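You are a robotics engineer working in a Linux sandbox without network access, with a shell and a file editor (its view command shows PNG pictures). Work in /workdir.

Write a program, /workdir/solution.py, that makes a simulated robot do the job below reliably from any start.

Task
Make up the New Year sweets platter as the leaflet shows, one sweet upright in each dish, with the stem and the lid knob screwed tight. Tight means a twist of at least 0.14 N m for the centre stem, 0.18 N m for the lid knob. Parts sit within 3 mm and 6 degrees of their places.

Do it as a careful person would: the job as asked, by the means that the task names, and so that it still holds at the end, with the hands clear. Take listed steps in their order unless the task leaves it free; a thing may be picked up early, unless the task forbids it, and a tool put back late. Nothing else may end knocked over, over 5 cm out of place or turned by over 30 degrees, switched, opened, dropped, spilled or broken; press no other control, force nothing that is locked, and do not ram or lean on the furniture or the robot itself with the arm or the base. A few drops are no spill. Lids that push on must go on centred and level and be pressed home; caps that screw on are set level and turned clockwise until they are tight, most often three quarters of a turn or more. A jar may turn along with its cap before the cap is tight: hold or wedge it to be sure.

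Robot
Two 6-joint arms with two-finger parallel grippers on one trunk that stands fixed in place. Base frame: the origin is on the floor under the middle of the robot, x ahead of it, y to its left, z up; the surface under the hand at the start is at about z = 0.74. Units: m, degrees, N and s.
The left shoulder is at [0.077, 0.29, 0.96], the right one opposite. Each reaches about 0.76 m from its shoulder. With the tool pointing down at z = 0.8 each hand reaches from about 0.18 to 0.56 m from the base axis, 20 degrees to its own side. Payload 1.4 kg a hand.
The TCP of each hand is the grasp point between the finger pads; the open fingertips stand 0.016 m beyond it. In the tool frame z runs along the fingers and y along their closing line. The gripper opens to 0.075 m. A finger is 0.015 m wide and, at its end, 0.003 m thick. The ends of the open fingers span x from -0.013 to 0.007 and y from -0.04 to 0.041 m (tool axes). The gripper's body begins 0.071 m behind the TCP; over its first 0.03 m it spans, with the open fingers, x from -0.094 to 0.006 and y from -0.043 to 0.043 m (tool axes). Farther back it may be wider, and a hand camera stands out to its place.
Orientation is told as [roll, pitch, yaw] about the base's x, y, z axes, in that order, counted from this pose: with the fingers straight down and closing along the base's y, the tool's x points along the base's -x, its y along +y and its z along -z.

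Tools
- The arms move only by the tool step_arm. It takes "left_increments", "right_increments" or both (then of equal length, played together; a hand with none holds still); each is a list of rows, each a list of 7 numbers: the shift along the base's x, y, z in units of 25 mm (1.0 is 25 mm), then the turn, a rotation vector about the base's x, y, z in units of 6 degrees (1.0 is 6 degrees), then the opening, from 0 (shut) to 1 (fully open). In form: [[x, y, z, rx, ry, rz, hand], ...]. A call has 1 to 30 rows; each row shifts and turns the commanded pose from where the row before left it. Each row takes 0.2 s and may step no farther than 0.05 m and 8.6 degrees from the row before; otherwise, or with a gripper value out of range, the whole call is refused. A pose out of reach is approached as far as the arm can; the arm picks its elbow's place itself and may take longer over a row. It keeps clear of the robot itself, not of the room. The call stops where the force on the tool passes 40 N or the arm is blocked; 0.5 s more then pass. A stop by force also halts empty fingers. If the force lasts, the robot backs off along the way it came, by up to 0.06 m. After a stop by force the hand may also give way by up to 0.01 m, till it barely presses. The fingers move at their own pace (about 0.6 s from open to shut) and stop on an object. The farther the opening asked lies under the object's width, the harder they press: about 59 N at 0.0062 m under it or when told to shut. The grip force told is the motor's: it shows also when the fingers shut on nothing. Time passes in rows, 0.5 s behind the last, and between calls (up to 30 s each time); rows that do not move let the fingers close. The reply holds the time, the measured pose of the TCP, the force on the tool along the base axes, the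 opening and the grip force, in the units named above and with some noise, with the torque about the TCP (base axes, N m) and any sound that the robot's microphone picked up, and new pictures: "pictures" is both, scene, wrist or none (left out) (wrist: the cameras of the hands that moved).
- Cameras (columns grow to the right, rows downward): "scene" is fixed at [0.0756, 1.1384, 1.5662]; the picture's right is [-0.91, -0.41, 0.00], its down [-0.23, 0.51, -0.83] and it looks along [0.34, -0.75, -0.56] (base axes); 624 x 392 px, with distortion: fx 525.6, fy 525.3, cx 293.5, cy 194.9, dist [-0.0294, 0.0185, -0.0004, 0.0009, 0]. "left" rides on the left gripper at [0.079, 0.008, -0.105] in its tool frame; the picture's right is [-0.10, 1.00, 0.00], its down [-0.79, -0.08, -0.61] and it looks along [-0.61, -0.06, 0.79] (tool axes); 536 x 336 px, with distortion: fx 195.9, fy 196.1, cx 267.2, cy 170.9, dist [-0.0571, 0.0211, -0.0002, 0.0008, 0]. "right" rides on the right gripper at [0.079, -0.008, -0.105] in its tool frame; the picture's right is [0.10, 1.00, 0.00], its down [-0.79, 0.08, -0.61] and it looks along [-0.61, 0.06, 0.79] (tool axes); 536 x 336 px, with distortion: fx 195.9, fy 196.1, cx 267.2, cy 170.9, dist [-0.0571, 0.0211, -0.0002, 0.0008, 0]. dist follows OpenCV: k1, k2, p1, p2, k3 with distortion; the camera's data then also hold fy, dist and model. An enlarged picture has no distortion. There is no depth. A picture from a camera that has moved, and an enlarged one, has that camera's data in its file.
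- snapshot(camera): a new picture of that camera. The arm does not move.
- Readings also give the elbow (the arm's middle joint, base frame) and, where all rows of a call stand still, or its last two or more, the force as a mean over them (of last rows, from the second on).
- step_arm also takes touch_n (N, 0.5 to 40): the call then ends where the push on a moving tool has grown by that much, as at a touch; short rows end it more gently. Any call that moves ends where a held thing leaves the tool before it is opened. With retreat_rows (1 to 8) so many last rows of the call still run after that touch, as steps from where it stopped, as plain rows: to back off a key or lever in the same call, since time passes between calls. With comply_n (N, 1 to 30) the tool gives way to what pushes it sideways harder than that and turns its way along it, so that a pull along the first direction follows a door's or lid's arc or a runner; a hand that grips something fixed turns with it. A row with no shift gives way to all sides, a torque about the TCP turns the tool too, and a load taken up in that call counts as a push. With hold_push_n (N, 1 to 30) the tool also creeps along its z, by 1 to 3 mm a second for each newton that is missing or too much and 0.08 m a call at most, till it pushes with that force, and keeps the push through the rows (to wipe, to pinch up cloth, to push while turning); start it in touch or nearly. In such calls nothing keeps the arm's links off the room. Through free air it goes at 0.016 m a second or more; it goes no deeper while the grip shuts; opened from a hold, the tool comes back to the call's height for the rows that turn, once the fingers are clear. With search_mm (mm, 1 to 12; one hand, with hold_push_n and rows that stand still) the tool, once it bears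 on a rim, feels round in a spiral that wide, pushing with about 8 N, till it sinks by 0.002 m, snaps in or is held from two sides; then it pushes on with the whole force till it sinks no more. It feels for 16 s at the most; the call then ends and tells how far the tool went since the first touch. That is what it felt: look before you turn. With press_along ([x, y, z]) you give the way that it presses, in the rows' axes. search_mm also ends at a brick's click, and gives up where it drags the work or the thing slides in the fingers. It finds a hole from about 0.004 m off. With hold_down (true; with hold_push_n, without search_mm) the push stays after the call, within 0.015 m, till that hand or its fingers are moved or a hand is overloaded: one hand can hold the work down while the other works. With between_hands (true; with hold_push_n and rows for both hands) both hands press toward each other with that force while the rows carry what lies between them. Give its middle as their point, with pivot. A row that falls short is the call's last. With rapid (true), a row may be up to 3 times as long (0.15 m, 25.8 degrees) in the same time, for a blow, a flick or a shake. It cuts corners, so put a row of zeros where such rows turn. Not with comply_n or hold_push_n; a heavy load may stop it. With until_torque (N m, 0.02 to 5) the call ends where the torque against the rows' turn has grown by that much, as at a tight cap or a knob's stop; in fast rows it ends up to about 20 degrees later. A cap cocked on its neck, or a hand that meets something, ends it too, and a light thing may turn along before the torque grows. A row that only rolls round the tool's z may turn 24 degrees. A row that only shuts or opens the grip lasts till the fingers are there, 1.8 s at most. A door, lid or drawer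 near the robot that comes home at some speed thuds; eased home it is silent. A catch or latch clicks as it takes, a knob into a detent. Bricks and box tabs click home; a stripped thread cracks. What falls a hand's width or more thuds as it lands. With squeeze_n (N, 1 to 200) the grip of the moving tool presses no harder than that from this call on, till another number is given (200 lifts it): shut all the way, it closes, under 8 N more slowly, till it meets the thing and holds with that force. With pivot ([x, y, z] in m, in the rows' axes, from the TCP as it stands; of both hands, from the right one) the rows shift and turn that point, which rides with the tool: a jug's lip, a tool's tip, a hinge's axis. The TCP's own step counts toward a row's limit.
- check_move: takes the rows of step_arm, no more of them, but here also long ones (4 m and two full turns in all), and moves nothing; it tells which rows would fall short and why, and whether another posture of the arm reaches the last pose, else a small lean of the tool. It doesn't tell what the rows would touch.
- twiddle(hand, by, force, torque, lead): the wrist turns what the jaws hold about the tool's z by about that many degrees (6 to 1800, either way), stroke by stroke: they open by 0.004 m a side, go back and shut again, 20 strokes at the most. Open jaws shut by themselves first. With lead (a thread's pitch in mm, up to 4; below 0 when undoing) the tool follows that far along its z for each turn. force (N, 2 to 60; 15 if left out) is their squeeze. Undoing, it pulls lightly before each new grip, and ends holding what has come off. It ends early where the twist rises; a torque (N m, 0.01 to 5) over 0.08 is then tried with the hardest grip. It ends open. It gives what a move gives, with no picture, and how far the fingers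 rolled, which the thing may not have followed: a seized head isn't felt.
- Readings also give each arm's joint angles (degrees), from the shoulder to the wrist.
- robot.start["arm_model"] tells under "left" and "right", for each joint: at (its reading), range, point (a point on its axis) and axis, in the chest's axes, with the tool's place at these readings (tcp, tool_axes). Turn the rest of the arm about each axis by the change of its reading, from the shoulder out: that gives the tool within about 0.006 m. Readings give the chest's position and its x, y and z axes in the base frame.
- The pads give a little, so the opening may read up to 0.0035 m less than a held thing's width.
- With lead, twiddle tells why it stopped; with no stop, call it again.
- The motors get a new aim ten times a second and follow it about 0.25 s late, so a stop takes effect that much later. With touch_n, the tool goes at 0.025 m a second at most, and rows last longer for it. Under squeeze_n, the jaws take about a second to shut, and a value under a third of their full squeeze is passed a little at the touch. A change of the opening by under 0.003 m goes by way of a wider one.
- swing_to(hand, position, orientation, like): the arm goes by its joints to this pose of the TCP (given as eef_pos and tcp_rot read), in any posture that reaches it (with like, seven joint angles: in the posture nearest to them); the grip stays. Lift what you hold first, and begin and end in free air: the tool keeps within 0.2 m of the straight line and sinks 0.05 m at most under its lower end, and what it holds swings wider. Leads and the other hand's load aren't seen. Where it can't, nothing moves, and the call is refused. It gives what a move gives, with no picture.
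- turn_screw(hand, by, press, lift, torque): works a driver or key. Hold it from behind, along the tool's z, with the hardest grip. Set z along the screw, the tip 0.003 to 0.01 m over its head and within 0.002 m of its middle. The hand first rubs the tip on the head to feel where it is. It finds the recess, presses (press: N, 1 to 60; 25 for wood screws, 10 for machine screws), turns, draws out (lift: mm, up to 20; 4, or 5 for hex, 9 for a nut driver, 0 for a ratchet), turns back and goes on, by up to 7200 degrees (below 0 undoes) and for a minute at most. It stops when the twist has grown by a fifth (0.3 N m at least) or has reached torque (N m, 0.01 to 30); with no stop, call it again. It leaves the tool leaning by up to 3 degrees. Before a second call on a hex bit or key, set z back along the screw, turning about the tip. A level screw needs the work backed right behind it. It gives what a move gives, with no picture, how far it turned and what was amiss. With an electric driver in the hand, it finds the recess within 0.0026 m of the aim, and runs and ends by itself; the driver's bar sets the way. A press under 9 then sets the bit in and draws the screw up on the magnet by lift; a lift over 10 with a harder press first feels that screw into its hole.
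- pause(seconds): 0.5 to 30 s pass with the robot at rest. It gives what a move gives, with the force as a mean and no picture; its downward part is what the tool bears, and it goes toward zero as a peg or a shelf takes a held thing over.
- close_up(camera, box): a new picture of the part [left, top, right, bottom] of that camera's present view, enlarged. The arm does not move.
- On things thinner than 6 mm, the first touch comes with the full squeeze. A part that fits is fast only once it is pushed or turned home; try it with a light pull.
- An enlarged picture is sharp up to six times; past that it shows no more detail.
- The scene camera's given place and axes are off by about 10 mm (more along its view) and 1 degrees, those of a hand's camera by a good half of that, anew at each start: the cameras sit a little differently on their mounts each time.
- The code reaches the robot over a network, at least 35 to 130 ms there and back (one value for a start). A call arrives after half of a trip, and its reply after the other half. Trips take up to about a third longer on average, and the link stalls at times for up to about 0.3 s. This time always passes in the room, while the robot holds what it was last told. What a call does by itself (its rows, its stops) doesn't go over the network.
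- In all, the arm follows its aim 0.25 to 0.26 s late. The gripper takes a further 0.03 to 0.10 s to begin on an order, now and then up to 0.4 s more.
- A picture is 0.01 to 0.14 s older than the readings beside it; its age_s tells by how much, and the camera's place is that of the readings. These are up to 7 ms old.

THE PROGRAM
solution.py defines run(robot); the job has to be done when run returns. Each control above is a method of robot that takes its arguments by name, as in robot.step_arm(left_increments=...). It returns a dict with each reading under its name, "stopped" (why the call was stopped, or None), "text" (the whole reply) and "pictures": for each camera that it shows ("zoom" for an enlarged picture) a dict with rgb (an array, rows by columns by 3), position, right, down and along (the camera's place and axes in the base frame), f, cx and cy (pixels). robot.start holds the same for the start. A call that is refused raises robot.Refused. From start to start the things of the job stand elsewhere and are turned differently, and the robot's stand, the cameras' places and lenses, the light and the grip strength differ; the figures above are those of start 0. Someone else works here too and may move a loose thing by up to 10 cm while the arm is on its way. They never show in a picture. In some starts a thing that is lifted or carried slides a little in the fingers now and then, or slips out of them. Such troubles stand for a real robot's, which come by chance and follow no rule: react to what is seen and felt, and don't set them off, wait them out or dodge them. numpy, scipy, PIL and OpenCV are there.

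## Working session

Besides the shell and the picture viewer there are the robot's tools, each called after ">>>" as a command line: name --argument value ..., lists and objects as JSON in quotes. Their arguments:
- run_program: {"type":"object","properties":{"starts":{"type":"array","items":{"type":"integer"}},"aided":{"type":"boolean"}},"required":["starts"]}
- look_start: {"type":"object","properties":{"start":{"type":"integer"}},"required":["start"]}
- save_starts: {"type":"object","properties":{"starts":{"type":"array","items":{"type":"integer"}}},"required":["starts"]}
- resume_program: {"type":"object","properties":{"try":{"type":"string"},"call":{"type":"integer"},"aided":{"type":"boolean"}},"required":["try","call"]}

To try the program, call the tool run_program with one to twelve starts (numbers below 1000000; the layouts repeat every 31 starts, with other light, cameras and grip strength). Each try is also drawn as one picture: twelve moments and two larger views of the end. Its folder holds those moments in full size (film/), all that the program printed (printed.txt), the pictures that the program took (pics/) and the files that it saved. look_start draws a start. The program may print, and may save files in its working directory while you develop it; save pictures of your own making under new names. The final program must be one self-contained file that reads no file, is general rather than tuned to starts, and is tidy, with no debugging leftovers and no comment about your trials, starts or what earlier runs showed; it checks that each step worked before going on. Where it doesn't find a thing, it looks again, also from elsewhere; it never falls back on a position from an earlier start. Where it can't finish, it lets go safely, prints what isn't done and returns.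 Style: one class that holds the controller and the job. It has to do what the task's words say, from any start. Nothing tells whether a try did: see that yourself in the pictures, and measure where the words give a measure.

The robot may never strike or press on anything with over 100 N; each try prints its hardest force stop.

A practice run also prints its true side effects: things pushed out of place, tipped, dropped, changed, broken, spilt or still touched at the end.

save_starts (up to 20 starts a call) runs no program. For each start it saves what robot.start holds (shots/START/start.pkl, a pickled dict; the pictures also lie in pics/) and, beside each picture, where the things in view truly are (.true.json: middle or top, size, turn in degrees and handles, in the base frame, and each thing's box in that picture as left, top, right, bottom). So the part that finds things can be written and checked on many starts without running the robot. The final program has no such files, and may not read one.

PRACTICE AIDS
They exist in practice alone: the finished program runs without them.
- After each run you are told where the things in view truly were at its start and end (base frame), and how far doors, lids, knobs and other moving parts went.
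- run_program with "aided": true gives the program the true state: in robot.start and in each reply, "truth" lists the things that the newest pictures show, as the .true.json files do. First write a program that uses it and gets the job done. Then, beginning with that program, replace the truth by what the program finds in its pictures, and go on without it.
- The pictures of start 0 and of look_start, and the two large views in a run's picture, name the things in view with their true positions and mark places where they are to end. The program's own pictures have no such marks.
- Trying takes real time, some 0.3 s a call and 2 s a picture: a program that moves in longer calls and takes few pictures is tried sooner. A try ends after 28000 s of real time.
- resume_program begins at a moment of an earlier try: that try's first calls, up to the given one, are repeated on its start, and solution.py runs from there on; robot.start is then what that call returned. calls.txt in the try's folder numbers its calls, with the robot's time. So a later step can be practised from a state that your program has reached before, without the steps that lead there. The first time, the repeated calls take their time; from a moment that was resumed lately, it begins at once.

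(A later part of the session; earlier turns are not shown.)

```bash
cd /workdir; sed -n 400,770p src/e_job.py
```

```text
        turned = [T @ pose(R=rz(2 * np.pi * k / folds)) for k in range(folds)]
        rise = 0.085 if kind == "lid" and leaving else HOVER
        for side, number in product(self.arms, range(len(GRASPS[kind]))) if among is None else among:
            grasp = GRASPS[kind][number]
            if apart(T, pose(arm_base(side))) < 0.85:
                strains = [self.strain(self.arms[side], P @ grasp.tool, grasp.hands[leaving], ground, rise)
                           + 0.1 * abs(wrapped(heading(P @ grasp.tool @ pose(R=DOWN)) - bearing(side, P))) for P in turned]
                if min(strains) < np.inf:
                    found[side, number] = min(strains) + grasp.drawback / 2, turned[np.argmin(strains)]
        return found

    def joined(self, thing, takes, leaves, seat=None):
        """The easiest move that takes a thing in one of these ways and leaves it in one of those, if there is any."""
        moves = [SimpleNamespace(strain=takes[key][0] + leaves[key][0], arm=self.arms[key[0]], thing=thing, seat=seat,
                                 grasp=GRASPS[thing.kind][key[1]], source=takes[key][1], goal=leaves[key][1])
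                 for key in takes if key in leaves]
        return min(moves, key=lambda move: move.strain, default=None)

    def free_spots(self, thing, near, ground):
        """Well-spread places for a thing where the table is known to be and to be bare, the nearest first."""
        radius, spots = KINDS[thing.kind].radius, []
        bare = cv2.distanceTransform(np.uint8(ground < TABLE + 0.001), cv2.DIST_L2, 5) * CELL
        grid = np.mgrid[0.24:0.62:0.015, -0.5:0.55:0.015].reshape(2, -1).T
        for xy in grid[np.argsort(np.linalg.norm(grid - near, axis=1))]:
            if (bare[tuple(cells(xy))] > radius + 0.015 and cv2.pointPolygonTest(self.table, tuple(xy), True) > 0.6 * radius
                    and all(np.linalg.norm(xy - other) > 0.05 for other in spots)):
                spots.append(xy)
        return spots[:14]

    def next_move(self, things):
        """The next move of one of these things: onto a seat or, where no grasp does that, to a spot on the way."""
        kind = things[0].kind
        astray = [t for t in things if apart(t.T, self.platter.T) < PLATTER_RADIUS + KINDS[kind].radius / 2][:1]
        things, ground = astray or things, self.ground(0.002, *astray)
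        takes = [self.stances(kind, t.T, self.ground(0.003, t), False) for t in things]
        free = [seat for seat in self.seats if seat.kind == kind and not seat.thing]
        leaves = [self.stances(kind, self.platter.T @ seat.T, ground, True) for seat in free]
        direct = [[m for m in (self.joined(t, take, leave, seat) for t, take in zip(things, takes)) if m]
                  for seat, leave in zip(free, leaves)]
        if any(direct):
            return min(min(filter(None, direct), key=len), key=lambda move: move.strain)
        best = np.inf, None
        for thing, take in zip(things, takes):
            ground = self.ground(0.005, thing)
            turns = {1: range(0, 360, 20), 2: range(0, 180, 30)}.get(KINDS[kind].folds, [0])
            for xy, yaw in product(self.free_spots(thing, self.platter.T[:2, 3] - [0.08, 0], ground) if take else (), turns):
                spot = standing(xy, yaw * DEG)
                there = self.joined(thing, take, self.stances(kind, spot, ground, True, take))
                for leave in leaves if there else ():
                    onward = self.joined(thing, self.stances(kind, spot, ground, False, leave), leave)
                    if onward and there.strain + onward.strain < best[0]:
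                        best = there.strain + onward.strain, there
        return best[1]

    # ------------------------------------------------------------ handling

    def approach(self, arm, thing, stance):
        """Comes over a tool pose, given in the thing's frame, and looks at the thing from there."""
        before = thing.T
        self.travel(arm, raised(before @ stance, HOVER))
        self.look_after(self.look(arm), thing)
        if np.abs(step_between(before, thing.T) / np.repeat([0.012, 12 * DEG], 3)).max() > 1:
            raise RuntimeError(f"the {KINDS[thing.kind].name} has been moved")

    def pick(self, move):
        arm, thing, grasp = move.arm, move.thing, move.grasp
        arm.opening, arm.move, thing.T = grasp.openings[0], move, move.source
        self.approach(arm, thing, grasp.tool)
        stance, pad = thing.T @ grasp.tool, np.array([0, 0, 0.012])
        self.glide(arm, raised(stance, 0.02))
        self.trim(arm, pad, apply(stance, pad), 0.0015)
        for pace in (0.007, 0.002, 0.002):
            self.glide(arm, stance, pace)
            miss = step_between(stance, self.tool(arm))
            if abs(miss[2]) < 0.002:
                break
        if abs(miss[2]) > 0.004:
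            raise RuntimeError(f"the fingers don't get down to the {KINDS[thing.kind].name}")
        self.trim(arm, pad, apply(stance, pad), 0.002)
        self.grip(arm, 0, grasp.squeeze)
        if not -0.0028 < arm.width - grasp.width < 0.0035:
            raise RuntimeError(f"the fingers missed the {KINDS[thing.kind].name}")
        off = apply(inverse(stance), self.tool(arm)[:3, 3]) * [1, 0, 1]
        arm.thing, arm.held = thing, inverse(stance @ pose(off)) @ thing.T

    def look_after(self, view, thing):
        """Updates a thing's pose from a picture that ought to show it."""
        seen = self.refresh(view)
        if thing.T[2, 3] != TABLE:
            lean = 0.04 if thing.kind in SMALL else 0.1
            fitted = self.measure(view, thing, thing.T, [0.004, 0.004, 0.001 if thing.kind in SMALL else 0.004,
                                                         lean, lean, yaw_spread(thing.kind)], 0.012)
            if fitted:
                thing.T, seen = fitted.T, {thing.number}
        if thing.number not in seen:
            self.lose(thing, "is not where it was")

    def check_hold(self, arm):
        """Measures how the thing sits in the fingers, which leave it free only in their own plane."""
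        thing = arm.thing
        view = self.look(arm, apply(self.tool(arm) @ arm.held, 1.15 * body_points(thing.kind)))
        T, leeway = view.tool @ arm.held, 0.003 if thing.kind in SMALL else 0.005
        fitted = self.measure(view, thing, T, [leeway] * 3 + [10 * leeway] * 2 + [yaw_spread(thing.kind) / 3], 0.008)
        if fitted:
            axes = np.kron(np.eye(2), view.tool[:3, :3])
            spread = [0.002, 0.0004, 0.002] if thing.kind not in DISHES else [0.004] * 3
            prior = axes @ np.diag(np.square(spread + [0.04] * 3)) @ axes.T
            step = prior @ np.linalg.solve(prior + doubt_of(view, thing.kind, fitted), step_between(T, fitted.T))
            arm.held = inverse(view.tool) @ moved(T, step)

    def check_width(self, arm):
        if not -0.0028 < arm.width - arm.move.grasp.width < 0.0035:
            raise RuntimeError(f"the {KINDS[arm.thing.kind].name} has slipped in the fingers")

    def put(self, arm, goal, seat=None):
        """Takes the held thing over its goal, looks at both, and lowers it."""
        thing, place = arm.thing, inverse(self.platter.T) @ goal
        entry, rest = (seat.entry, seat.rest) if seat else (0, 0)
        self.travel(arm, raised(goal, max(entry + 0.018, 0.034)) @ inverse(arm.held))
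        self.check_width(arm)
        if seat:
            self.look_after(self.look(arm), self.platter)
            goal = self.platter.T @ place
        self.check_hold(arm)
        goal = goal @ pose([0.001 * bool(seat and thing.kind in DISHES), 0, 0])
        tool, point = goal @ inverse(arm.held), apply(arm.held, KINDS[thing.kind].socket * UP)
        self.glide(arm, raised(tool, entry + 0.006), 0.007)
        self.enter(arm, point, apply(raised(tool, entry), point), min(entry - rest, 0.008), KINDS[thing.kind].leeway)
        if thing.kind == "lid":
            self.glide(arm, raised(tool, -0.003), 0.004, False)
        self.release(arm, goal)

    def enter(self, arm, point, mouth, depth, leeway):
        """Lowers a point of the held thing at mouth, and on by depth. It goes in if it is less than about leeway
        off. While it lands on a rim, it tries the likeliest place that its landings have not ruled out."""
        offsets = np.mgrid[-0.007:0.0071:0.0002, -0.005:0.0051:0.0002, 0:1].reshape(3, -1).T
        odds = (1 + np.square(offsets / [0.0045, 0.003, 1]).sum(1)) ** -3
        places = mouth + offsets @ rz(heading(self.tool(arm) @ pose(R=DOWN))).T
        for _ in range(int(0.04 / leeway)):
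            for _ in range(3):
                if apply(self.tool(arm), point)[2] < mouth[2] + 0.0035:
                    self.nod(arm, point, mouth[2] + 0.006)
            self.trim(arm, point, places[odds.argmax()], 0.7 * leeway if depth else 0.001, True)
            self.nod(arm, point, mouth[2] - depth - 0.003)
            landed = apply(self.tool(arm), point)
            if not depth or landed[2] < mouth[2] - depth / 2:
                return
            odds *= 1 - 0.93 * np.exp(-(np.linalg.norm((places - landed)[:, :2], axis=1) / (1.3 * leeway)) ** 3)
        raise RuntimeError(f"the {KINDS[arm.thing.kind].name} doesn't go in")

    def release(self, arm, T):
        """Leaves the held thing, which is at about T, and lifts the hand off it."""
        thing = arm.thing
        self.grip(arm, arm.move.grasp.openings[1])
        thing.T, arm.thing = T, None
        self.glide(arm, raised(self.tool(arm), HOVER), 0.008)

    def carry(self, move):
        arm, thing, seat = move.arm, move.thing, move.seat
        place = inverse(self.platter.T) @ move.goal
        self.pick(move)
        self.put(arm, self.platter.T @ place if seat else move.goal, seat)
        if seat:
            self.check_seat(arm, thing, seat, place)

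    def check_seat(self, arm, thing, seat, place):
        thing.T = raised(self.platter.T @ place, seat.rest)
        self.look_after(self.look(arm), thing)
        miss = step_between(raised(self.platter.T @ place, seat.rest), thing.T)
        if np.linalg.norm(miss[:2]) > (0.005 if seat.rest else 0.0025) or miss[2] > 0.004 or np.linalg.norm(miss[3:]) > 4 * DEG:
            raise RuntimeError(f"the {KINDS[thing.kind].name} doesn't sit in its place")
        seat.thing, thing.seated, thing.done = thing, place, True

    def hook(self, thing):
        """Draws a dish that lies out of reach nearer, with the shut fingers inside it."""
        ground, hand, ways = self.ground(0.002), hand_points(0), []
        for arm, tilt, roll, back, aside in product(self.arms.values(), range(20, 56, 5), (0, 70, -70, 90, -90, 105, -105),
                                                    (0, 0.008, 0.016), (0, 0.012, -0.012)):
            yaw = bearing(arm.side, thing.T)
            tip = pose(thing.T[:3, 3] + rz(yaw) @ [-back, aside, 0.013], tool_axes(yaw, tilt * DEG) @ rz(roll * DEG))
            strain = self.strain(arm, tip @ pose([0, 0, -0.016]), hand[hand[:, 2] < -0.035], ground)
            ways.append((strain + tilt / 30 + 30 * (back + abs(aside)), arm, tip @ pose([0, 0, -0.016])))
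        strain, arm, stance = min(ways, key=lambda way: way[0])
        if strain == np.inf:
            raise LookupError(f"a {KINDS[thing.kind].name} is out of reach")
        others, here = np.vstack([apply(t.T, body_points(t.kind)) for t in self.resting(thing)]), thing.T[:2, 3]
        pulls = {turn: -0.085 * rz(bearing(arm.side, thing.T) + turn * DEG)[:, 0] for turn in range(-50, 51, 10)}
        pull = pulls[max(pulls, key=lambda turn: min(0.06, distance_to_track(others, here, here + 0.7 * pulls[turn][:2]).min())
                         - abs(turn) / 5000)]
        arm.opening, stance = 0, inverse(thing.T) @ stance
        self.approach(arm, thing, stance)
        self.glide(arm, thing.T @ stance, 0.007)
        self.glide(arm, pose(pull) @ thing.T @ stance, 0.007, False)
        self.glide(arm, pose(HOVER * UP - 0.2 * pull) @ self.tool(arm), 0.008)
        thing.T, thing.lost = pose(0.7 * pull) @ thing.T, True

    def draw_platter(self):
        """One step toward having the platter where both hands work well on it. Tells whether it is there."""
        platter, start, ways = self.platter, self.platter.T[:2, 3], []
        bodies = [(t, apply(t.T, body_points(t.kind))) for t in self.resting(platter)]
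        for xy in np.mgrid[0.38:0.62:0.01, -0.1:0.2:0.01].reshape(2, -1).T:
            if cv2.pointPolygonTest(self.table, tuple(xy), True) > 0.085:
                blocking = [t for t, points in bodies if distance_to_track(points, start, xy).min()
                            < min(PLATTER_RADIUS + 0.012, distance_to_track(points, start, start).min() - 0.002)]
                if all(t.kind in SMALL for t in blocking):
                    ways.append((np.linalg.norm((xy - PLATTER_HANDY) * [1, 0.6]) + 0.008 * len(blocking), xy, blocking))
        cost, xy, blocking = min(ways, key=lambda way: way[0], default=(np.inf, start, []))
        if np.linalg.norm((start - PLATTER_HANDY) * [1, 0.6]) < cost + 0.025:
            return True
        if blocking:
            track = [SimpleNamespace(kind="lid", T=standing(at)) for at in np.linspace(start, xy, 4)]
            self.set_aside(blocking[0], height_map(track, 0.012))
        else:
            self.drag(standing(xy, heading(platter.T)))
        return False

    def set_aside(self, thing, barred):
        ground = np.maximum(self.ground(0.005, thing), barred)
        take = self.stances(thing.kind, thing.T, self.ground(0.003, thing), False)
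        moves = [self.joined(thing, take, self.stances(thing.kind, standing(xy), ground, True, take))
                 for xy in self.free_spots(thing, thing.T[:2, 3], ground)]
        if not any(moves):
            raise LookupError(f"there is no room for a {KINDS[thing.kind].name}")
        self.carry(min(filter(None, moves), key=lambda move: move.strain + 4 * apart(move.source, move.goal)))

    def drag(self, goal):
        """Slides the platter by the part of its rim that goes ahead."""
        platter, ground, ahead = self.platter, self.ground(0.002), unit(goal[:3, 3] - self.platter.T[:3, 3])
        takes = self.stances("platter", platter.T, ground, False)
        leaves = self.stances("platter", goal, self.ground(0.002, platter), True, takes)
        leaves = {key: (strain - 30 * (goal[:3, :3] @ GRASPS["platter"][key[1]].tool[:3, 3]) @ ahead, T)
                  for key, (strain, T) in leaves.items()}
        move = self.joined(platter, takes, leaves)
        if not move:
            raise LookupError("the platter's rim is out of reach")
        self.pick(move)
        self.glide(move.arm, goal @ inverse(move.arm.held), 0.006, False)
        self.release(move.arm, goal)
        platter.lost = not self.recognise(self.look(move.arm), platter)

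    # ------------------------------------------------------------ screwing

    def pressing(self, arm, force):
        """How far the joints' aims must lie beyond them to press down with this force."""
        return -force * self.joint_rates(arm, self.tool(arm)[:3, 3])[2] / STIFFNESS

    def screw_down(self, thing):
        """Turns the stem or the knob clockwise, stroke by stroke, until it is tight."""
        grasp, ground = SCREW_GRASPS[thing.kind], self.ground(0.002, thing)

        def stance(angle):
            return pose(apply(self.platter.T, thing.seated[:3, 3]), rz(bearing(arm.side, self.platter.T) + angle)) @ grasp.tool

        strains = {}
        for arm in self.arms.values():
            strains[arm.side] = max(self.strain(arm, stance(a), grasp.hands[0], ground) for a in (-STROKE, 0, STROKE))
        arm = self.arms[min(strains, key=strains.get)]
        if strains[arm.side] == np.inf:
            raise LookupError(f"the {KINDS[thing.kind].name} is out of reach")
        arm.opening = grasp.openings[0]
        self.travel(arm, raised(stance(0), HOVER))
        self.look_after(self.look(arm), self.platter)
        back, on = np.linspace(-STROKE, STROKE, 11)[1:], np.linspace(STROKE, -STROKE, 17)[1:]
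        for _ in range(24):
            for _ in range(4):
                if abs(self.tool(arm)[2, 3] - stance(0)[2, 3]) > 0.002:
                    self.glide(arm, stance(0), 0.007)
            now = heading(self.tool(arm) @ inverse(stance(0)))
            self.follow(arm, self.wrist_path(arm, [stance(a) for a in back[back > min(now, 0.9 * STROKE)]]), False)
            self.trim(arm, np.zeros(3), stance(STROKE)[:3, 3], 0.0012)
            self.clasp(arm, thing, grasp.squeeze)
            aims = self.leading(arm, self.wrist_path(arm, [stance(a) for a in on]))
            if self.send(arm, aims + self.pressing(arm, 3), True, until_torque=0.13) and self.tighten(arm, thing, stance):
                break
            self.grip(arm, grasp.openings[1])
        else:
            raise RuntimeError(f"the {KINDS[thing.kind].name} doesn't get tight")
        self.grip(arm, grasp.openings[0])
        self.glide(arm, raised(self.tool(arm), HOVER), 0.008)
        self.look_after(self.look(arm), thing)
        thing.tight = True

    def clasp(self, arm, thing, squeeze):
        self.grip(arm, 0, squeeze)
        if not -0.003 < arm.width - SCREW_GRASPS[thing.kind].width < 0.002:
            raise RuntimeError(f"the fingers missed the {KINDS[thing.kind].name}")

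    def tighten(self, arm, thing, stance):
        """Turns on in steps with a hard grip, pressing so that the platter stays. Tells whether it got tight."""
        self.clasp(arm, thing, 50)
        now, turn = heading(self.tool(arm) @ inverse(stance(0))), 0
        path = self.wrist_path(arm, [stance(now - a * DEG) for a in np.arange(0, 36, 0.5)]) + self.pressing(arm, 8)
        while turn < len(path):
            self.send(arm, [path[turn]] * 2)
            if turn and arm.twist > TWISTS[thing.kind]:
                return True
            turn += int(np.clip(16 * (TWISTS[thing.kind] - arm.twist), 0, 5)) + 1
        return False

    # ------------------------------------------------------------ the whole

    def advance(self, kind):
        """One step toward having all things of this kind in their places. Tells whether they are."""
        things = [t for t in self.things if t.kind == kind]
        waiting = [t for t in things if not t.done]
        if waiting:
            move = self.next_move(waiting)
            if move:
                self.carry(move)
            elif kind in DISHES:
                self.hook(min(waiting, key=lambda t: t.T[0, 3]))
            else:
                raise LookupError(f"no grasp takes the {KINDS[kind].name} to its place")
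        elif kind in TWISTS and not things[0].tight:
            self.screw_down(things[0])
        else:
            return True

    def recover(self):
        """Gets the hands empty and clear after a mishap. What they still hold goes back where it came from."""
        for arm in self.arms.values():
            thing = arm.thing
            if thing and thing is not self.platter and arm.width > 0.5 * arm.move.grasp.width:
                self.put(arm, arm.move.source)
            elif not arm.parked:
                self.grip(arm, min(0.075, max(arm.opening, arm.width + 0.012)))
                if thing:
                    thing.T, thing.lost, arm.thing = standing((self.tool(arm) @ arm.held)[:2, 3]), True, None
                self.glide(arm, raised(self.tool(arm), np.clip(TABLE + 0.14 - self.tool(arm)[2, 3], 0, HOVER)), 0.008)

    def persist(self, step, *arguments):
        """Repeats a step until it tells that it is through, mending mishaps on the way."""
        mishaps, shaken = 0, False
        for _ in range(40):
            try:
                if shaken:
                    self.recover()
                shaken = False
                for thing in self.things if self.table is not None else ():
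                    self.find(thing)
                if step(*arguments):
                    return
            except RuntimeError as mishap:
                print(f"Trying again: {mishap}.")
                mishaps, shaken = mishaps + 1, True
                if mishaps > 10:
                    break
        raise LookupError("too many tries failed")

    def work(self):
        try:
            self.persist(self.survey)
            self.persist(self.draw_platter)
            for kind in ORDER:
                self.persist(self.advance, kind)
        except (LookupError, self.robot.Refused) as reason:
            print(f"Giving up: {reason}.")
        try:
            self.recover()
            for arm in self.arms.values():
                self.park(arm)
        except (RuntimeError, self.robot.Refused) as reason:
            print(f"The hands are not parked: {reason}.")
        undone = [KINDS[t.kind].name for t in self.things[1:] if not t.done or (t.kind in TWISTS and not t.tight)]
        print("Not done: " + ", ".join(undone) + "." if undone else "The platter is made up.")


def run(robot):
    Job(robot).work()
```

```bash
cd /workdir; cat src/c_vision.py src/d_plan.py
```

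```text
# ---------------------------------------------------------------- measuring in pictures


def camera_pose(picture):
    U, _, V = np.linalg.svd(np.c_[picture["right"], picture["down"], picture["along"]])
    return pose(picture["position"], U @ V)


def lens_of(picture):
    return dict(focal=np.array([picture["f"], picture.get("fy", picture["f"])]),
                centre=np.array([picture["cx"], picture["cy"]]), size=np.array(picture["rgb"].shape[1::-1]),
                dist=np.array(picture.get("dist", np.zeros(5)), float))


def project(view, points):
    p = (np.asarray(points) - view.T[:3, 3]) @ view.T[:3, :3]
    x, y = p[..., 0] / np.maximum(p[..., 2], 1e-3), p[..., 1] / np.maximum(p[..., 2], 1e-3)
    k1, k2, p1, p2, k3 = view.dist
    r2 = np.minimum(x * x + y * y, 4.0)
    gain = 1 + r2 * (k1 + r2 * (k2 + r2 * k3))
    bent = x * gain + 2 * p1 * x * y + p2 * (r2 + 2 * x * x), y * gain + p1 * (r2 + 2 * y * y) + 2 * p2 * x * y
    return np.stack(bent, -1) * view.focal + view.centre


def rays(view, pixels):
    K = np.array([[view.focal[0], 0, view.centre[0]], [0, view.focal[1], view.centre[1]], [0, 0, 1]])
    xy = cv2.undistortPoints(np.reshape(pixels, (-1, 1, 2)).astype(float), K, view.dist)[:, 0]
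    return np.c_[xy, np.ones(len(xy))] @ view.T[:3, :3].T


def on_level(view, pixels, z):
    """Where the rays through these pixels meet the level z."""
    r = rays(view, pixels)
    return view.T[:3, 3] + r * ((z - view.T[2, 3]) / np.minimum(r[:, 2], -1e-3))[:, None]


def pixels_per_metre(view, T):
    return view.focal[0] / max(0.05, (T[:3, 3] - view.T[:3, 3]) @ view.T[:3, 2])


def sample(image, pixels):
    pixels = np.float32(pixels)
    return cv2.remap(image, pixels[..., 0], pixels[..., 1], cv2.INTER_LINEAR)


def paint(view, image, points, value, margin):
    """Fills the outline that these points have in the picture, widened by margin (pixels)."""
    hull = cv2.convexHull(np.int32(np.clip(project(view, points), -3000, 3000)))
    cv2.fillConvexPoly(image, hull, value)
    cv2.polylines(image, [hull], True, value, 2 * int(margin) + 1)


def beside_hand(view, tool, width):
    """1 where the picture shows something else than its own hand."""
    free = np.pad(np.ones(np.subtract(view.image.shape[:2], 4), np.float32), 2)
    half = max(0.05, width / 2 + 0.035)
    for piece in finger_lumps(width) + [np.array([*product((-0.094, 0.008), (-half, half), (-0.09, -0.058))])]:
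        paint(view, free, apply(tool, piece), 0, 0.009 * view.focal[0])
    return free


def edges_in(view, parts, T):
    """A thing's edge points, their pixels, the picture's direction in which the colour rises, the colour."""
    rows = edges(parts, apply(inverse(T), view.T[:3, 3]))
    points = apply(T, rows[:, :3])
    pixels = project(view, points)
    along, rise = (project(view, points + 1e-4 * rows[:, k:k + 3] @ T[:3, :3].T) - pixels for k in (3, 6))
    normals = unit(along[:, ::-1] * [1, -1] + 1e-12)
    return points, pixels, normals * np.sign((normals * rise).sum(1))[:, None], rows[:, 9:12]


def search(view, parts, guesses, reach, grain=0.0012):
    """The guess whose edges lie best on the picture's when slid by up to reach, and its score (0 to 1)."""
    density = pixels_per_metre(view, guesses[0])
    scale = min(1.0, 1 / (grain * density))
    span = int(reach * density * scale) + 1
    small = cv2.GaussianBlur(cv2.resize(view.image, None, fx=scale, fy=scale, interpolation=cv2.INTER_AREA), (0, 0), 0.8)
    gain = cv2.resize(view.free, small.shape[1::-1]) / (cv2.GaussianBlur(small.mean(2), (0, 0), 2) + 20)
    slopes, best = {}, (-1, guesses[0])
    for T in guesses:
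        _, pixels, normals, colours = edges_in(view, parts, T)
        total = np.zeros((2 * span + 1,) * 2, np.float32)
        for (u, v), (nx, ny), colour in zip(np.int32(np.round((pixels + 0.5) * scale - 0.5)) + span, np.float32(normals), map(tuple, colours)):
            if colour not in slopes:
                slopes[colour] = [np.pad(g * gain / 0.04, 2 * span) for g in np.gradient(small @ np.float32(colour))]
            if 0 <= v < small.shape[0] + 2 * span and 0 <= u < small.shape[1] + 2 * span:
                gy, gx = (g[v:v + 2 * span + 1, u:u + 2 * span + 1] for g in slopes[colour])
                total += np.clip(gx * nx + gy * ny - 0.5 * np.abs(gx * ny - gy * nx), 0, 1)
        v, u = np.unravel_index(total.argmax(), total.shape)
        if total[v, u] / len(pixels) > best[0]:
            middle = T[:3, 3] + 0.02 * UP
            shifted = on_level(view, project(view, middle) + np.array([u - span, v - span]) / scale, middle[2])[0]
            best = total[v, u] / len(pixels), pose(T[:3, 3] + shifted - middle, T[:3, :3])
    return best[1], best[0]


def fit(view, parts, T, spread, slack=0.002, cover=None):
    """Draws a thing's edges onto the picture's, from a pose that is at most about slack off.
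    spread holds the six standard deviations by which the pose may leave T.
    cover tells for each pixel the height of the top of whatever else lies there."""
    density, start, prior = pixels_per_metre(view, T), T, np.diag(1 / np.square(spread))
    finest = max(1.0, 0.0003 * density)
    for window in np.r_[np.geomspace(max(2.0, slack * density), finest, 5), finest]:
        points, pixels, normals, colours = edges_in(view, parts, T)
        pitch = max(0.5, window / 6)
        offsets = np.arange(-int(2.5 * window / pitch) - 2, int(2.5 * window / pitch) + 3) * pitch
        lines = pixels[:, None] + normals[:, None] * offsets[:, None]
        along = normals[:, None, ::-1] * [1, -1]
        profiles = sum(sample(view.image, lines + k * 2 * pitch * along) for k in (-1, 0, 1)) / 3
        rise = np.gradient(np.einsum("nsk,nk->ns", profiles, colours), pitch, axis=1) / (profiles.mean((1, 2)) + 20)[:, None]
        free = sample(view.free, lines) > 0.99
        shown = free[:, len(offsets) // 2] & (cover is None or sample(cover, pixels[None])[0] < points[:, 2] + 0.004)
        before, here, after = rise[:, :-2], rise[:, 1:-1], rise[:, 2:]
        peaks = np.maximum(here, 0) * (here >= before) * (here >= after) * free[:, 1:-1] * shown[:, None]
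        places = offsets[1:-1] + pitch * np.clip((before - after) / np.minimum(2 * (before + after) - 4 * here, -1e-9), -0.5, 0.5)
        J = np.stack([((project(view, apply(moved(T, 1e-5 * e) @ inverse(T), points)) - pixels) * normals).sum(1) / 1e-5
                      for e in np.eye(6)], 1)
        step, each = np.zeros(6), np.arange(len(points))
        for _ in range(4):
            pick = (peaks * np.exp(-0.5 * ((places - (J @ step)[:, None]) / window) ** 2)).argmax(1)
            found, strength = places[each, pick], peaks[each, pick]
            for _ in range(2):
                weights = np.minimum(1, strength / 0.04) ** 2 / (1 + ((found - J @ step) / (0.4 * window)) ** 2) / (0.5 * window) ** 2
                information = J.T @ (J * weights[:, None])
                step = np.linalg.solve(information + prior, J.T @ (weights * found) - prior @ step_between(start, T))
        T = moved(T, step)
    agree = (np.abs(found - J @ step) < 1.2 * finest) & (strength > 0.02)
    return SimpleNamespace(T=T, information=information, shown=shown.mean(), match=agree.sum() / max(12, shown.sum()),
                           pixels=pixels[shown], found=(pixels + normals * found[:, None])[shown], agree=agree[shown], normals=normals[shown], weights=weights[shown])


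def tints(view):
    """Masks of the picture's colours, judged against the table's wood."""
    levels = np.log(cv2.GaussianBlur(view.image, (0, 0), 0.8) + 8)
    red, yellow = levels[..., 0] - levels[..., 1], levels[..., 1] - levels[..., 2]
    wood = (np.abs(red - 0.1) < 0.17) & (np.abs(yellow - 0.28) < 0.17) & (levels[..., 1] > 4.3)
    if wood.any():
        red, yellow = red - np.median(red[wood]), yellow - np.median(yellow[wood])
    return dict(red=(red > 0.45) & (yellow < 0), green=red < -0.35, pale=(yellow < -0.055) & (np.abs(red + 0.1) < 0.1),
                gold=(yellow > 0.25) | ((yellow > 0.1) & (red > 0.12)))


def patches(view, kind):
    """The places where the picture has a patch of this kind's colour and size, the clearest first."""
    (tint, radius, height), pitch = KINDS[kind].patch, 0.004
    x, y = np.mgrid[0.1:0.9:pitch, -0.8:0.85:pitch]
    points = np.stack([x, y, np.full(x.shape, TABLE + height)], -1)
    pixels = project(view, points)
    seen = sample(view.free, pixels) * (np.linalg.norm(points - view.T[:3, 3], axis=-1) < 0.6)
    tinted = sample(np.float32(tints(view)[tint]), pixels) * seen
    inner, outer = (cv2.GaussianBlur(tinted, (0, 0), k * radius / pitch)
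                    / np.maximum(cv2.GaussianBlur(seen, (0, 0), k * radius / pitch), 0.5) for k in (0.5, 1.2))
    excess = inner - outer
    peaks = (excess > 0.12) & (excess >= cv2.dilate(excess, np.ones((int(radius / pitch) * 2 + 1,) * 2)))
    return points[peaks][np.argsort(-excess[peaks])][:12] - height * UP


def turns_to_try(kind):
    folds = KINDS[kind].folds
    return [0.0] if folds == 24 else (np.arange(24 // folds) - 12 // folds) * 15 * DEG


def fit_nearby(view, parts, T, turns, reach, spread, cover=None, grain=0.0012):
    """The best fit from T turned by any of these angles and slid by up to reach; None if nothing lies there."""
    fits = []
    for sector in np.array_split(turns, 3 if len(turns) > 3 else 1):
        slid, score = search(view, parts, [moved(T, np.r_[0, 0, 0, 0, 0, a]) for a in sector], reach, grain)
        fits += [fit(view, parts, slid, spread, 0.0025, cover)] if score > 0.12 else []
    return max(fits, key=lambda f: f.match, default=None)


def candidates(view, kind, room):
    """Fits of this kind to those of the picture's patches that don't lie on the leaflet."""
    spread, reach = [0.005, 0.005, 0.002, 0.01, 0.01, yaw_spread(kind)], 0.3 * KINDS[kind].patch[1] + 0.005
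    fits = [fit_nearby(view, alone(kind), pose(place), turns_to_try(kind), reach, spread, grain=0.0017)
            for place in patches(view, kind) if clearance(room, np.linspace(view.T[:3, 3], place + 0.01 * UP, 40)) > 0]
    return [f for f in fits if f and f.shown > 0.5]


def yaw_spread(kind):
    return 1e-4 if KINDS[kind].folds == 24 else 0.15


def doubt_of(view, kind, fitted):
    """A fit's covariance, which allows for blur and for errors of shape."""
    ray, small = fitted.T[:3, 3] - view.T[:3, 3], kind in SMALL
    noise = np.linalg.inv(fitted.information + np.diag([1, 1, 1] + [1e4 if small else 1] * 2 + [1]))
    noise += np.diag(np.square([0.0004] * 3 + [1.0 if small else 0.006] * 2 + [0.006]))
    blur = 0.2 / (KINDS[kind].radius * pixels_per_metre(view, fitted.T))
    noise[:3, :3] += np.outer(ray, ray) * (0.002 + blur + 0.03 * small + 0.01 * (kind == "lid")) ** 2
    return noise


def sighting(view, thing, fitted):
    """A fit and its weight in the camera's frame."""
    noise = doubt_of(view, thing.kind, fitted)
    axes = np.kron(np.eye(2), view.T[:3, :3])
    return SimpleNamespace(view=view, thing=thing, T=inverse(view.T) @ fitted.T, weight=axes.T @ np.linalg.inv(noise) @ axes)


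# ---------------------------------------------------------------- room, grasps and seats

CELL, MAP_CORNER, MAP_SIZE = 0.002, np.array([0.0, -0.9]), np.array([500, 900])


def cells(points):
    return np.int32(np.clip(np.round((points[..., :2] - MAP_CORNER) / CELL), 0, MAP_SIZE - 1))


def height_map(things, margin):
    """The height of what stands on each cell of the table, with everything widened by margin."""
    lines = []
    for thing in things:
        if lean_of(thing.T) < 20 * DEG:
            lines += [(apply(thing.T, line), width) for line, width in RELIEFS[thing.kind]]
        else:
            points = apply(thing.T, body_points(thing.kind))
            hull = points[cv2.convexHull(cells(points), returnPoints=False)[:, 0]]
            lines.append((np.c_[hull[:, :2], np.full(len(hull), points[:, 2].max())], 0))
    ground = np.full(MAP_SIZE, TABLE, np.float32)
    for line, width in sorted(lines, key=lambda item: item[0][:, 2].max()):
        corners, top = [cells(line)[:, ::-1].copy()], float(line[:, 2].max())
        if not width:
            cv2.fillPoly(ground, corners, top)
        cv2.polylines(ground, corners, True, top, max(1, round((width + 2 * margin) / CELL)))
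    return ground


def leaflet_room(leaflet):
    """Heights that keep the hands off the leaflet, which leans back from its foot."""
    x, y = np.indices(MAP_SIZE) * CELL + (MAP_CORNER - leaflet[:2, 3])[:, None, None]
    return np.float32(TABLE + np.clip((x + 0.004) * 1.6, 0, 0.3) * (np.abs(y) < LEAFLET_FOOT[0, 1] + 0.002))


def clearance(ground, points):
    return (points[..., 2] - ground[tuple(np.moveaxis(cells(points), -1, 0))]).min()


def distance_to_track(points, a, b):
    along = np.clip((points[..., :2] - a) @ (b - a) / max((b - a) @ (b - a), 1e-9), 0, 1)
    return np.linalg.norm(points[..., :2] - a - along[..., None] * (b - a), axis=-1)


def pinches(places, tip_height, width, gaps, squeeze, tilts=(-10, 0, 10, 20, 30, 38, 45, 50)):
    """Grasps in a thing's frame at places (x, y, heading, drawback). The fingers close level, across the
    heading, end tip_height over the thing's foot, and stand open by gaps to take it and to let it go."""
    hands = [hand_points(width + gap) for gap in gaps]
    return [SimpleNamespace(
        tool=pose([x, y, tip_height + 0.008 * (np.cos(tilt) + max(np.sin(tilt), -np.sin(tilt) / 2))],
                  tool_axes(yaw, tilt)) @ pose([0.003, 0, -0.008]),
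        width=width, openings=width + np.array(gaps), hands=hands, squeeze=squeeze,
        drawback=drawback + abs(tilt - 15 * DEG))
        for (x, y, yaw, drawback), tilt in product(places, np.array(tilts) * DEG)]


def grasps():
    arc = [(*(rz(a) @ [DISH_ARC - DISH_WALL / 2, 0, 0] - [DISH_MIDDLE, 0, 0])[:2], a + turn, 2 * abs(a))
           for a in np.array([0, -13, 13]) * DEG for turn in (np.pi / 2, -np.pi / 2)]
    sides = [(*(rz(s * 30 * DEG) @ [0.072, -s * (DISH_GAP + DISH_WALL / 2), 0] - [DISH_MIDDLE, 0, 0])[:2],
              s * 30 * DEG + turn, 0.3) for s in (1, -1) for turn in (0, np.pi)]
    rim = [(*rz(a * DEG)[:2, 0] * 0.1149, a * DEG + turn, 0)
           for a in (*range(-10, 350, 60), *range(10, 360, 60)) for turn in (np.pi / 2, -np.pi / 2)]
    dish, middle = pinches(arc + sides, 0.0125, 0.0036, (0.024, 0.01), 30), [(0, 0, 0, 0)]
    return dict(platter=pinches(rim, 0.008, 0.0098, (0.022, 0.016), 30, (0, 10, 20, 30)), cream=dish, green=dish,
                jelly=pinches(middle, 0.021, 0.043, (0.024, 0.01), 10),
                ingot=pinches(middle, 0.011, 0.032, (0.024, 0.009), 10)
                + pinches([(0, 0, np.pi / 2, 0.8)], 0.012, 0.047, (0.022, 0.007), 10),
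                stem=pinches(middle, 0.017, 0.0235, (0.026, 0.018), 25)
                + pinches([(0, 0, 0, 1.5)], 0.022, 0.0235, (0.014, 0.012), 25),
                knob=pinches(middle, 0.0035, 0.027, (0.024, 0.016), 25),
                lid=pinches(middle, LID_TOP + 0.0025, 0.0285, (0.024, 0.016), 40))


GRASPS = grasps()
SCREW_GRASPS = dict(stem=pinches([(0, 0, 0, 0)], 0.017, 0.0235, (0.026, 0.016), 12, [15])[0],
                    knob=pinches([(0, 0, 0, 0)], 0.0045, 0.027, (0.024, 0.014), 12, [15])[0])


def seats():
    """The leaflet's places in the platter's frame. A thing is guided from entry above its seat
    and comes to rest at rest above it."""
    def seat(kind, T, entry=0.0, rest=0.0):
        return SimpleNamespace(kind=kind, T=T, entry=entry, rest=rest, thing=None)

    found = [seat("stem", pose(HUB_TOP * UP), STUD_LENGTH, THREAD_LENGTH),
             seat("lid", pose(RIM_TOP * UP), BOSS_TOP - LID_TOP + STUD_LENGTH),
             seat("knob", pose((RIM_TOP + BOSS_TOP) * UP), STUD_LENGTH, THREAD_LENGTH)]
    for k in range(6):
        bay = pose(FLOOR * UP, rz(k * 60 * DEG)) @ pose([DISH_MIDDLE, 0, 0])
        found += [seat(DISHES[k % 2], bay, RIB_TOP - FLOOR),
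                  seat(SWEETS[k % 2], bay @ pose([0.002, 0, 0.002], rz(np.pi / 2)))]
    return found
```

```bash
cd /workdir; cat dev/spy.py dev/build.py dev/mock.py dev/ed.py dev/resume.py dev/load.py
```

```text
# ================================================================ DEV HOOKS
import pickle, sys, time, traceback, functools
np.set_printoptions(linewidth=200, suppress=True, precision=4)
KIND={'round platter':('platter',90),'cream petal dish':('cream',90),'green petal dish':('green',90),'jelly cup':('jelly',0),'chocolate ingot':('ingot',0),'platter lid':('lid',0),'centre stem':('stem',0),'lid knob':('knob',0)}
class Spy:
    def __init__(s,robot):
        s.robot=robot;s.start=robot.start;s.Refused=robot.Refused;s.log=[];s.last=robot.start;s.truth=robot.start.get('truth',[]);s.n=0
    def __getattr__(s,name):
        def call(**k):
            s.n+=1
            r=getattr(s.robot,name)(**k)
            s.log.append((name,k,{a:({c:{d:e for d,e in p.items() if d!='rgb'} for c,p in b.items()} if a=='pictures' else b) for a,b in r.items()}))
            if 'left_eef_pos' in r: s.last=r
            if r.get('truth') and r.get('pictures'): s.truth=r['truth']
            if r.get('stopped'): say('   !! stop:',r['stopped'][:150])
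            if r.get('sound') or 'sound' in r.get('text','').lower(): say('   !! sound:',[l for l in r['text'].split('\n') if 'sound' in l.lower()])
            return r
        return call
DEV=SimpleNamespace(spy=None,out=sys.stdout,depth=0,job=None)
def say(*a): print(f'{DEV.spy.n:4d} {DEV.spy.last["time"]:6.1f}',' '*DEV.depth,*a,file=DEV.out,flush=True)
def truth_of(kind,T):
    c=[t for t in DEV.spy.truth if KIND.get(t['name'],(0,))[0]==kind]
    if not c or T is None: return 'no truth'
    t=min(c,key=lambda t:np.hypot(*(np.array(t['centre'][:2])-T[:2,3])))
    mid=apply(T,[0,0,dict(stem=.034,lid=.025).get(kind,.013)]);f=KINDS[kind].folds
    return 'err mm %s z %.1f yaw %.1f tilt est %.1f true %s'%(((mid[:2]-t['centre'][:2])*1e3).round(1),(T[2,3]-t['foot_top_z'][0])*1e3,0 if f==24 else wrapped(heading(T)/DEG-t['yaw']-KIND[t['name']][1],360/f),lean_of(T)/DEG,t['tilt'])
def fT(T): return 'None' if T is None else '[%.1f %.1f %.1f y%.0f]'%(T[0,3]*1e3,T[1,3]*1e3,(T[2,3]-TABLE)*1e3,heading(T)/DEG)
def hook_(name,before=None,after=None):
    f=getattr(Job,name)
    @functools.wraps(f)
    def g(self,*a,**k):
        if before: say(name,before(self,*a,**k))
        DEV.depth+=1
        try: r=f(self,*a,**k)
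        finally: DEV.depth-=1
        if after: say(name,'->',after(self,r,*a,**k))
        return r
    setattr(Job,name,g)
def ft(arm): r=DEV.spy.last;return 'F %s M %s w %.4f'%(r[arm.side+'_ft_force'],r[arm.side+'_ft_torque'],arm.width)
def fmove(m): return f'{m.arm.side} {m.thing.kind}#{m.thing.number} {fT(m.source)} to {fT(m.goal)} {"seat" if m.seat else "spot"} strain {m.strain:.2f} tilt {np.arccos(-m.grasp.tool[2,2])/DEG:.0f} at {(m.grasp.tool[:2,3]*1e3).round()}'
def all_things(j):
    DEV.spy.truth=getattr(DEV,'all',DEV.spy.start.get('truth',[]))
    return ''.join(f'\n      {t.kind}#{t.number} {"LOST" if t.lost else fT(t.T)} {truth_of(t.kind,t.T)}' for t in j.things)+''.join(f'\n      {a.side} {(a.errors[:6]/DEG).round(1)} {(a.errors[6:9]*1e3).round(1)} {(a.errors[9:12]/DEG).round(2)} {(a.errors[12:15]*1e3).round(1)} {(a.errors[15:]/DEG).round(2)}' for a in j.arms.values())
hook_('make_out',after=lambda j,r,v:all_things(j))
hook_('check_fingers',after=lambda j,r,a:f'{a.side} {(a.errors[6:9]*1e3).round(1)} {(a.errors[9:12]/DEG).round(2)}')
hook_('carry',before=lambda j,m:fmove(m))
hook_('drag',before=lambda j,g:fT(j.platter.T)+' to '+fT(g),after=lambda j,r,g:fT(j.platter.T)+truth_of('platter',j.platter.T))
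hook_('hook',before=lambda j,t:fT(t.T))
hook_('recover',before=lambda j:'')
hook_('screw_down',before=lambda j,t:t.kind)
hook_('pick',after=lambda j,r,m:ft(m.arm))
hook_('measure',after=None)
hook_('recognise',after=lambda j,r,v,t:f'{t.kind} {r} {fT(t.T)} {truth_of(t.kind,t.T)}')
hook_('look_after',after=lambda j,r,v,t:f'{t.kind} {fT(t.T)} {truth_of(t.kind,t.T)}')
_ch=Job.check_hold
def ch_(j,a):
    h=a.held;_ch(j,a);T=j.tool(a);say('check_hold',f'change {(step_between(T@h,T@a.held)/np.repeat([1e-3,DEG],3)).round(1)} {truth_of(a.thing.kind,T@a.held)}')
Job.check_hold=ch_
def _n(j,*a,**k): DEV.n0=DEV.spy.n
_trim=Job.trim
def trim_(j,arm,point,goal,within,landing=False):
    n=DEV.spy.n;b=apply(j.tool(arm),point)-goal;_trim(j,arm,point,goal,within,landing);say('trim',(b*1e3).round(1),'->',((apply(j.tool(arm),point)-goal)*1e3).round(1),DEV.spy.n-n,'calls')
Job.trim=trim_
hook_('nod',after=lambda j,r,a,p,z:f'{(apply(j.tool(a),p)[2]-z)*1e3:.1f} mm over aim, at {(apply(j.tool(a),p)*1e3).round(1)} '+ft(a))
hook_('tighten',after=lambda j,r,a,*x:f'{bool(r)} q6 {a.q[5]/DEG:.1f} '+ft(a))
hook_('clasp',after=lambda j,r,a,*x:f'q6 {a.q[5]/DEG:.1f} z {(j.tool(a)[2,3]-TABLE)*1e3:.1f} '+ft(a))
class Cap(BaseException): pass
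DEV.mishaps=0;DEV.states={};DEV.max_mishaps=5;DEV.max_time=1900
_rec=Job.recover
def rec_(j):
    DEV.mishaps+=1
    if DEV.mishaps>DEV.max_mishaps: raise Cap()
    _rec(j)
Job.recover=rec_
def checkpoint(name):
    f=getattr(Job,name)
    def g(j,*a):
        if DEV.spy.last['time']>DEV.max_time: raise Cap()
        S={k:v for k,v in vars(j).items() if k not in('robot','room')};S['room_z']=zlib.compress(j.room.tobytes())
        DEV.states[DEV.spy.n]=(name,a,pickle.dumps(S));say('==',name,*a);return f(j,*a)
    setattr(Job,name,g)
import zlib,base64
checkpoint('advance');checkpoint('draw_platter')
def restored(state):
    name,a,S=state;S=pickle.loads(S);j=Job.__new__(Job);j.room=np.frombuffer(zlib.decompress(S.pop('room_z')),np.float32).reshape(MAP_SIZE).copy();vars(j).update(S);j.robot=DEV.spy
    for arm in j.arms.values():
        for m in [arm.move] if arm.move else []: m.grasp=min(GRASPS[m.thing.kind],key=lambda g:np.abs(g.tool-m.grasp.tool).sum())
    j.survey=lambda:True
    if name=='advance': j.draw_platter=lambda:True
    return j
def run(robot):
    DEV.spy=Spy(robot);DEV.out=open('out.txt','w');t0=time.process_time()
    globals()['print']=lambda *a,**k:(__import__('builtins').print(*a,**k),'file' in k or say('PRINT',*a))
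    try:
        DEV.job=restored(pickle.loads(zlib.decompress(base64.b64decode(STATE)))) if 'STATE' in globals() else Job(DEV.spy)
        (globals().get('experiment') or Job.work)(DEV.job)
    except Cap: print('CAPPED')
    except BaseException:
        traceback.print_exc(file=DEV.out);raise
    finally:
        say('end; cpu',round(time.process_time()-t0))
        pickle.dump(dict(start={k:v for k,v in robot.start.items()},log=DEV.spy.log,states=DEV.states),open('log.pkl','wb'));DEV.out.close()
"""build.py [final] [extra.py ...]"""
import sys,glob
src=''.join(open(f).read() for f in sorted(glob.glob('/workdir/src/[a-e]_*.py')))
if 'final' not in sys.argv:
    src+=open('/workdir/dev/spy.py').read()+''.join(open(f).read() for f in sys.argv[1:])
open('/workdir/solution.py','w').write(src)
"""Planner-level mock: ideal arms, true perception."""
import sys;sys.path.insert(0,'/workdir/dev')
from load import *
import load
from scipy.spatial.transform import Rotation as Rot
exec(open('/workdir/dev/spy.py').read(),vars(load));from load import *
def layout(st):
    tr=json.load(open(glob.glob(f'/workdir/shots/{st}/pics/*scene.true.json')[0]))['things']
    for f in glob.glob(f'/workdir/shots/{st}/pics/*t.true.json')+glob.glob(f'/workdir/shots/{st+31}/pics/*.true.json'):
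        tr+=[t for t in json.load(open(f))['things'] if not any(u['name']==t['name'] and np.allclose(u['centre'],t['centre'],atol=.01) for u in tr)]
    return [(KIND[t['name']][0],standing(t['centre'][:2],(t['yaw']+KIND[t['name']][1])*DEG)) for t in tr if t['name'] in KIND]
class Robot:
    class Refused(Exception): pass
    def __init__(s,st):
        s.start=pickle.load(open(f'/workdir/shots/{st}/start.pkl','rb'));s.T={h:read_pose(s.start,h) for h in SIDES};s.w={h:.075 for h in SIDES};s.t=0;s.turn=0
    def reply(s,stop=None):
        r=dict(s.start,time=round(s.t,1),stopped=stop,text='')
        for h in SIDES:
            q=joints_at(h,s.T[h])
            r[h+'_eef_pos']=s.T[h][:3,3].round(4);r[h+'_tcp_rot']=Rot.from_matrix(s.T[h][:3,:3]@DOWN).as_euler('xyz',degrees=True).round(1);r[h+'_joint angles']=np.insert(q/DEG,2,0).round(1);r[h+'_grip_width']=s.w[h];r[h+'_ft_torque']=[0,0,.5]
        return r
    def step_arm(s,**k):
        stop=None
        for h in SIDES:
            assert len(k.get(h+'_increments',[0]))in range(1,31)
            for row in k.get(h+'_increments',[]):
                assert np.linalg.norm(row[:3])<=2 and np.linalg.norm(row[3:6])<=8.6/6 and 0<=row[6]<=1,row
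                s.T[h]=moved(s.T[h],np.r_[np.array(row[:3])*.025,np.array(row[3:6])*6*DEG]);s.t+=.2
                a=DEV.job.arms[h];s.w[h]=row[6]*.075 or (SCREW_GRASPS[s.screw].width if s.screw else a.move.grasp.width if a.move else 0)
        if 'until_torque' in k:
            s.turn+=1;stop='torque' if s.turn>3 else None
        json.dumps(k);s.t+=.6;return s.reply(stop)
    screw=None
LEAF={0:-.015,3:-.01,12:-.015,17:.015,11:.015}
def main(st,verbose):
    L=layout(st);r=Robot(st);DEV.spy=Spy(r);DEV.out=sys.stdout if verbose else open(f'/workdir/tmp/mock{st}.txt','w');ev=[]
    class J(Job):
        def look(s,arm,around=None): return SimpleNamespace(arm=arm,tool=s.tool(arm))
        def check_fingers(s,arm): pass
        def leaflet_in(s,views): return standing(s.platter.T[:2,3]+[.155,LEAF.get(st,0)])
        def refresh(s,view,reach=0): return {t.number for t in s.things}
        def measure(s,view,thing,T,*a): return SimpleNamespace(T=T)
        def check_hold(s,arm): pass
        def recognise(s,view,thing): thing.lost=False;return True
        def make_out(s,views):
            for k,T in L:
                t=next(t for t in s.things if t.kind==k and t.lost);t.T,t.lost=T,False
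            for t in s.things:
                if t.lost: ev.append('MISSING '+t.kind)
            s.things=[t for t in s.things if not t.lost]
        def advance(s,kind): return True if not any(t.kind==kind for t in s.things) else Job.advance(s,kind)
        def carry(s,m): ev.append(f'{m.thing.kind[:2]}{m.arm.side[0].upper()}{"" if m.seat else "*"}{m.strain:.1f}');Job.carry(s,m)
        def hook(s,t): ev.append('HOOK');Job.hook(s,t)
        def drag(s,g): ev.append(f'drag{s.platter.T[:2,3].round(2)}{g[:2,3].round(2)}');Job.drag(s,g)
        def screw_down(s,t): r.screw=t.kind;r.turn=0;Job.screw_down(s,t);r.screw=None
    DEV.max_time=1e9
    t0=time.time();DEV.job=J(DEV.spy);DEV.job.work();print(st,' '.join(ev),'| calls',DEV.spy.n,'sim',round(r.t),'cpu',round(time.time()-t0),flush=True)
if __name__=='__main__':
    for st in [a for a in sys.argv[1:] if a!='v']: main(int(st),'v' in sys.argv)
def sub(p,*pairs):
    p='/workdir/'+p;s=open(p).read()
    for a,b in zip(pairs[::2],pairs[1::2]):
        assert s.count(a)==1,(p,a,s.count(a));s=s.replace(a,b)
    open(p,'w').write(s)
def between(p,a,b,new):
    p='/workdir/'+p;s=open(p).read();assert s.count(a)==1,(a,s.count(a));i=s.index(a);j=s.index(b,i+1) if b else len(s);open(p,'w').write(s[:i]+new+s[j:])
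A,B,C,D,E='src/a_geometry.py src/b_shapes.py src/c_vision.py src/d_plan.py src/e_job.py'.split()
"""resume.py RUN CALL: appends that checkpoint to solution.py (build first)."""
import sys,pickle,zlib,base64
S=pickle.load(open(f'/workdir/runs/{sys.argv[1]}/log.pkl','rb'))['states']
if len(sys.argv)<3: print({n:(s[0],s[1]) for n,s in S.items()})
else: open('/workdir/solution.py','a').write('\nSTATE=%r\n'%base64.b64encode(zlib.compress(pickle.dumps(S[int(sys.argv[2])]))))
import os,sys,glob,json,pickle,time
sys.path.insert(0,'/workdir/dev')
for f in sorted(glob.glob('/workdir/src/[a-e]_*.py')):
    exec(compile(open(f).read(),f,'exec'),globals())
np.set_printoptions(linewidth=200,suppress=True,precision=4)
```

```bash
cd /workdir; cat dev/exp9.py; ls runs | tr '\n' ' '; ls tmp | tr '\n' ' '; head -60 runs/018_start0/out.txt 2>/dev/null || ls runs/018*
```

```text
def experiment(j):
    from scipy.spatial.transform import Rotation as Rot
    rng=np.random.default_rng(1);data=[]
    for side,tilt in (('right',38),('left',10)):
        arm=j.arms[side];arm.opening=.024
        T=pose([.43,.03,TABLE+.15],tool_axes(bearing(side,pose([.43,.03,0])),tilt*DEG));j.travel(arm,T)
        q0=readings_for(side,T,arm.errors)
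        def bands(tag):
            out=[]
            for s in (1,-1,1,-1):
                j.send(arm,[q0-s*3*DEG]*2+[q0+s*a*DEG for a in (-1.5,0,1,1.5,2,2)]);out.append((q0+s*2*DEG-arm.q)/DEG)
            out=np.array(out);say(tag,'half',((out[0::2]-out[1::2])/2).round(2).tolist(),'mid',((out[0::2]+out[1::2]).mean(0)/2).round(2))
        bands('before')
        P=forward(side,q0);r=j.robot.swing_to(hand=side,position=P[:3,3].tolist(),orientation=Rot.from_matrix(P[:3,:3]@DOWN).as_euler('xyz',degrees=True).tolist());j.note(r);arm.aim=P
        say(r['text'][:200].replace('\n',' | '),((arm.q-q0)/DEG).round(2));bands('after ')
        say('model',(friction_lag(side,q0)/DEG).round(2))
        w=np.array([0,0,0,1,1,0])*DEG;e2=np.eye(6)[1]*DEG;e1=np.eye(6)[0]*DEG
        j.send(arm,[q0]*2)
        for name,wr,sh in (('fast',[0,-2.5,-2.5,.8,.8,.8,0,0,0,0],[-3,-3,-3,-3,-3,0,1,1.4,1.8,1.8]),
                           ('ramp',[0,-2.5,-2.5,0,.4,.8,.8,.8,0,0,0,0],[-3,-3,-3,-3,-3,-3,-3,0,1,1.4,1.8,1.8]),
                           ('keep',[0,-2.5,-2.5,0,.4,.8,.8,.8,.8,.8],[-3,-3,-3,-3,-3,0,1,1.4,1.8,1.8])):
            res=[]
            for k in range(9):
                d=rng.uniform(-.8,.8,6)*w;d[0]=rng.uniform(-.4,.4)*DEG*(name=='keep')
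                j.send(arm,[q0+d+a*(w+e1*.45*(name=='keep'))+b*e2 for a,b in zip(wr,sh)]);res.append((arm.q-q0-d)/DEG)
            res=np.array(res);say(side,name,'mean',res[1:].mean(0).round(2),'sd',res[1:].std(0).round(3),'first',(res[0]-res[1:].mean(0)).round(2),'j4',res[:,3].round(2))
002_start0 003_start0 004_start0 004_start3 004_start5 005_start3 006_start0 006_start5 007_start5 008_start5 008_start8 009_start0 009_start12 009_start17 009_start3 009_start8 011_start0 011_start12 011_start3 012_start0 012_start12 012_start3 013_start12 013_start3 014_start12 014_start3 015_start0 015_start12 016_start0 016_start12 017_start0 017_start12 017_start17 017_start3 017_start4 017_start8 018_start12 018_start17 018_start3 D.pkl D2.pkl V.pkl X.pkl b.png g0.png g1.png g2.png kin0.py m1.py m1.txt m2.txt mock0.txt mock1.txt mock10.txt mock11.txt mock12.txt mock13.txt mock14.txt mock15.txt mock16.txt mock17.txt mock18.txt mock19.txt mock2.txt mock3.txt mock4.txt mock5.txt mock6.txt mock7.txt mock8.txt mock9.txt o.png o1.png p1.py r1.txt r2.txt s1.py s2.py s3.py s4.py scenes0.png scenes1.png t1.py t10.py t11.py t2.py t3.py t4.py t5.py t6.py t7.py t8.py t9.py u1.py u10.py u11.py u12.py u2.py u3.py u4.py u5.py u6.py u7.py u8.py u9.py w1.py w2.py w3.py w4.py w5.py w6.py w7.py w8.py runs/018_start12:
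calls.txt
film
film.png
log.pkl
out.txt
pics
printed.txt
solution.py

runs/018_start17:
calls.txt
film
film.png
log.pkl
out.txt
pics
printed.txt
solution.py

runs/018_start3:
calls.txt
film
film.png
log.pkl
out.txt
pics
printed.txt
solution.py
```

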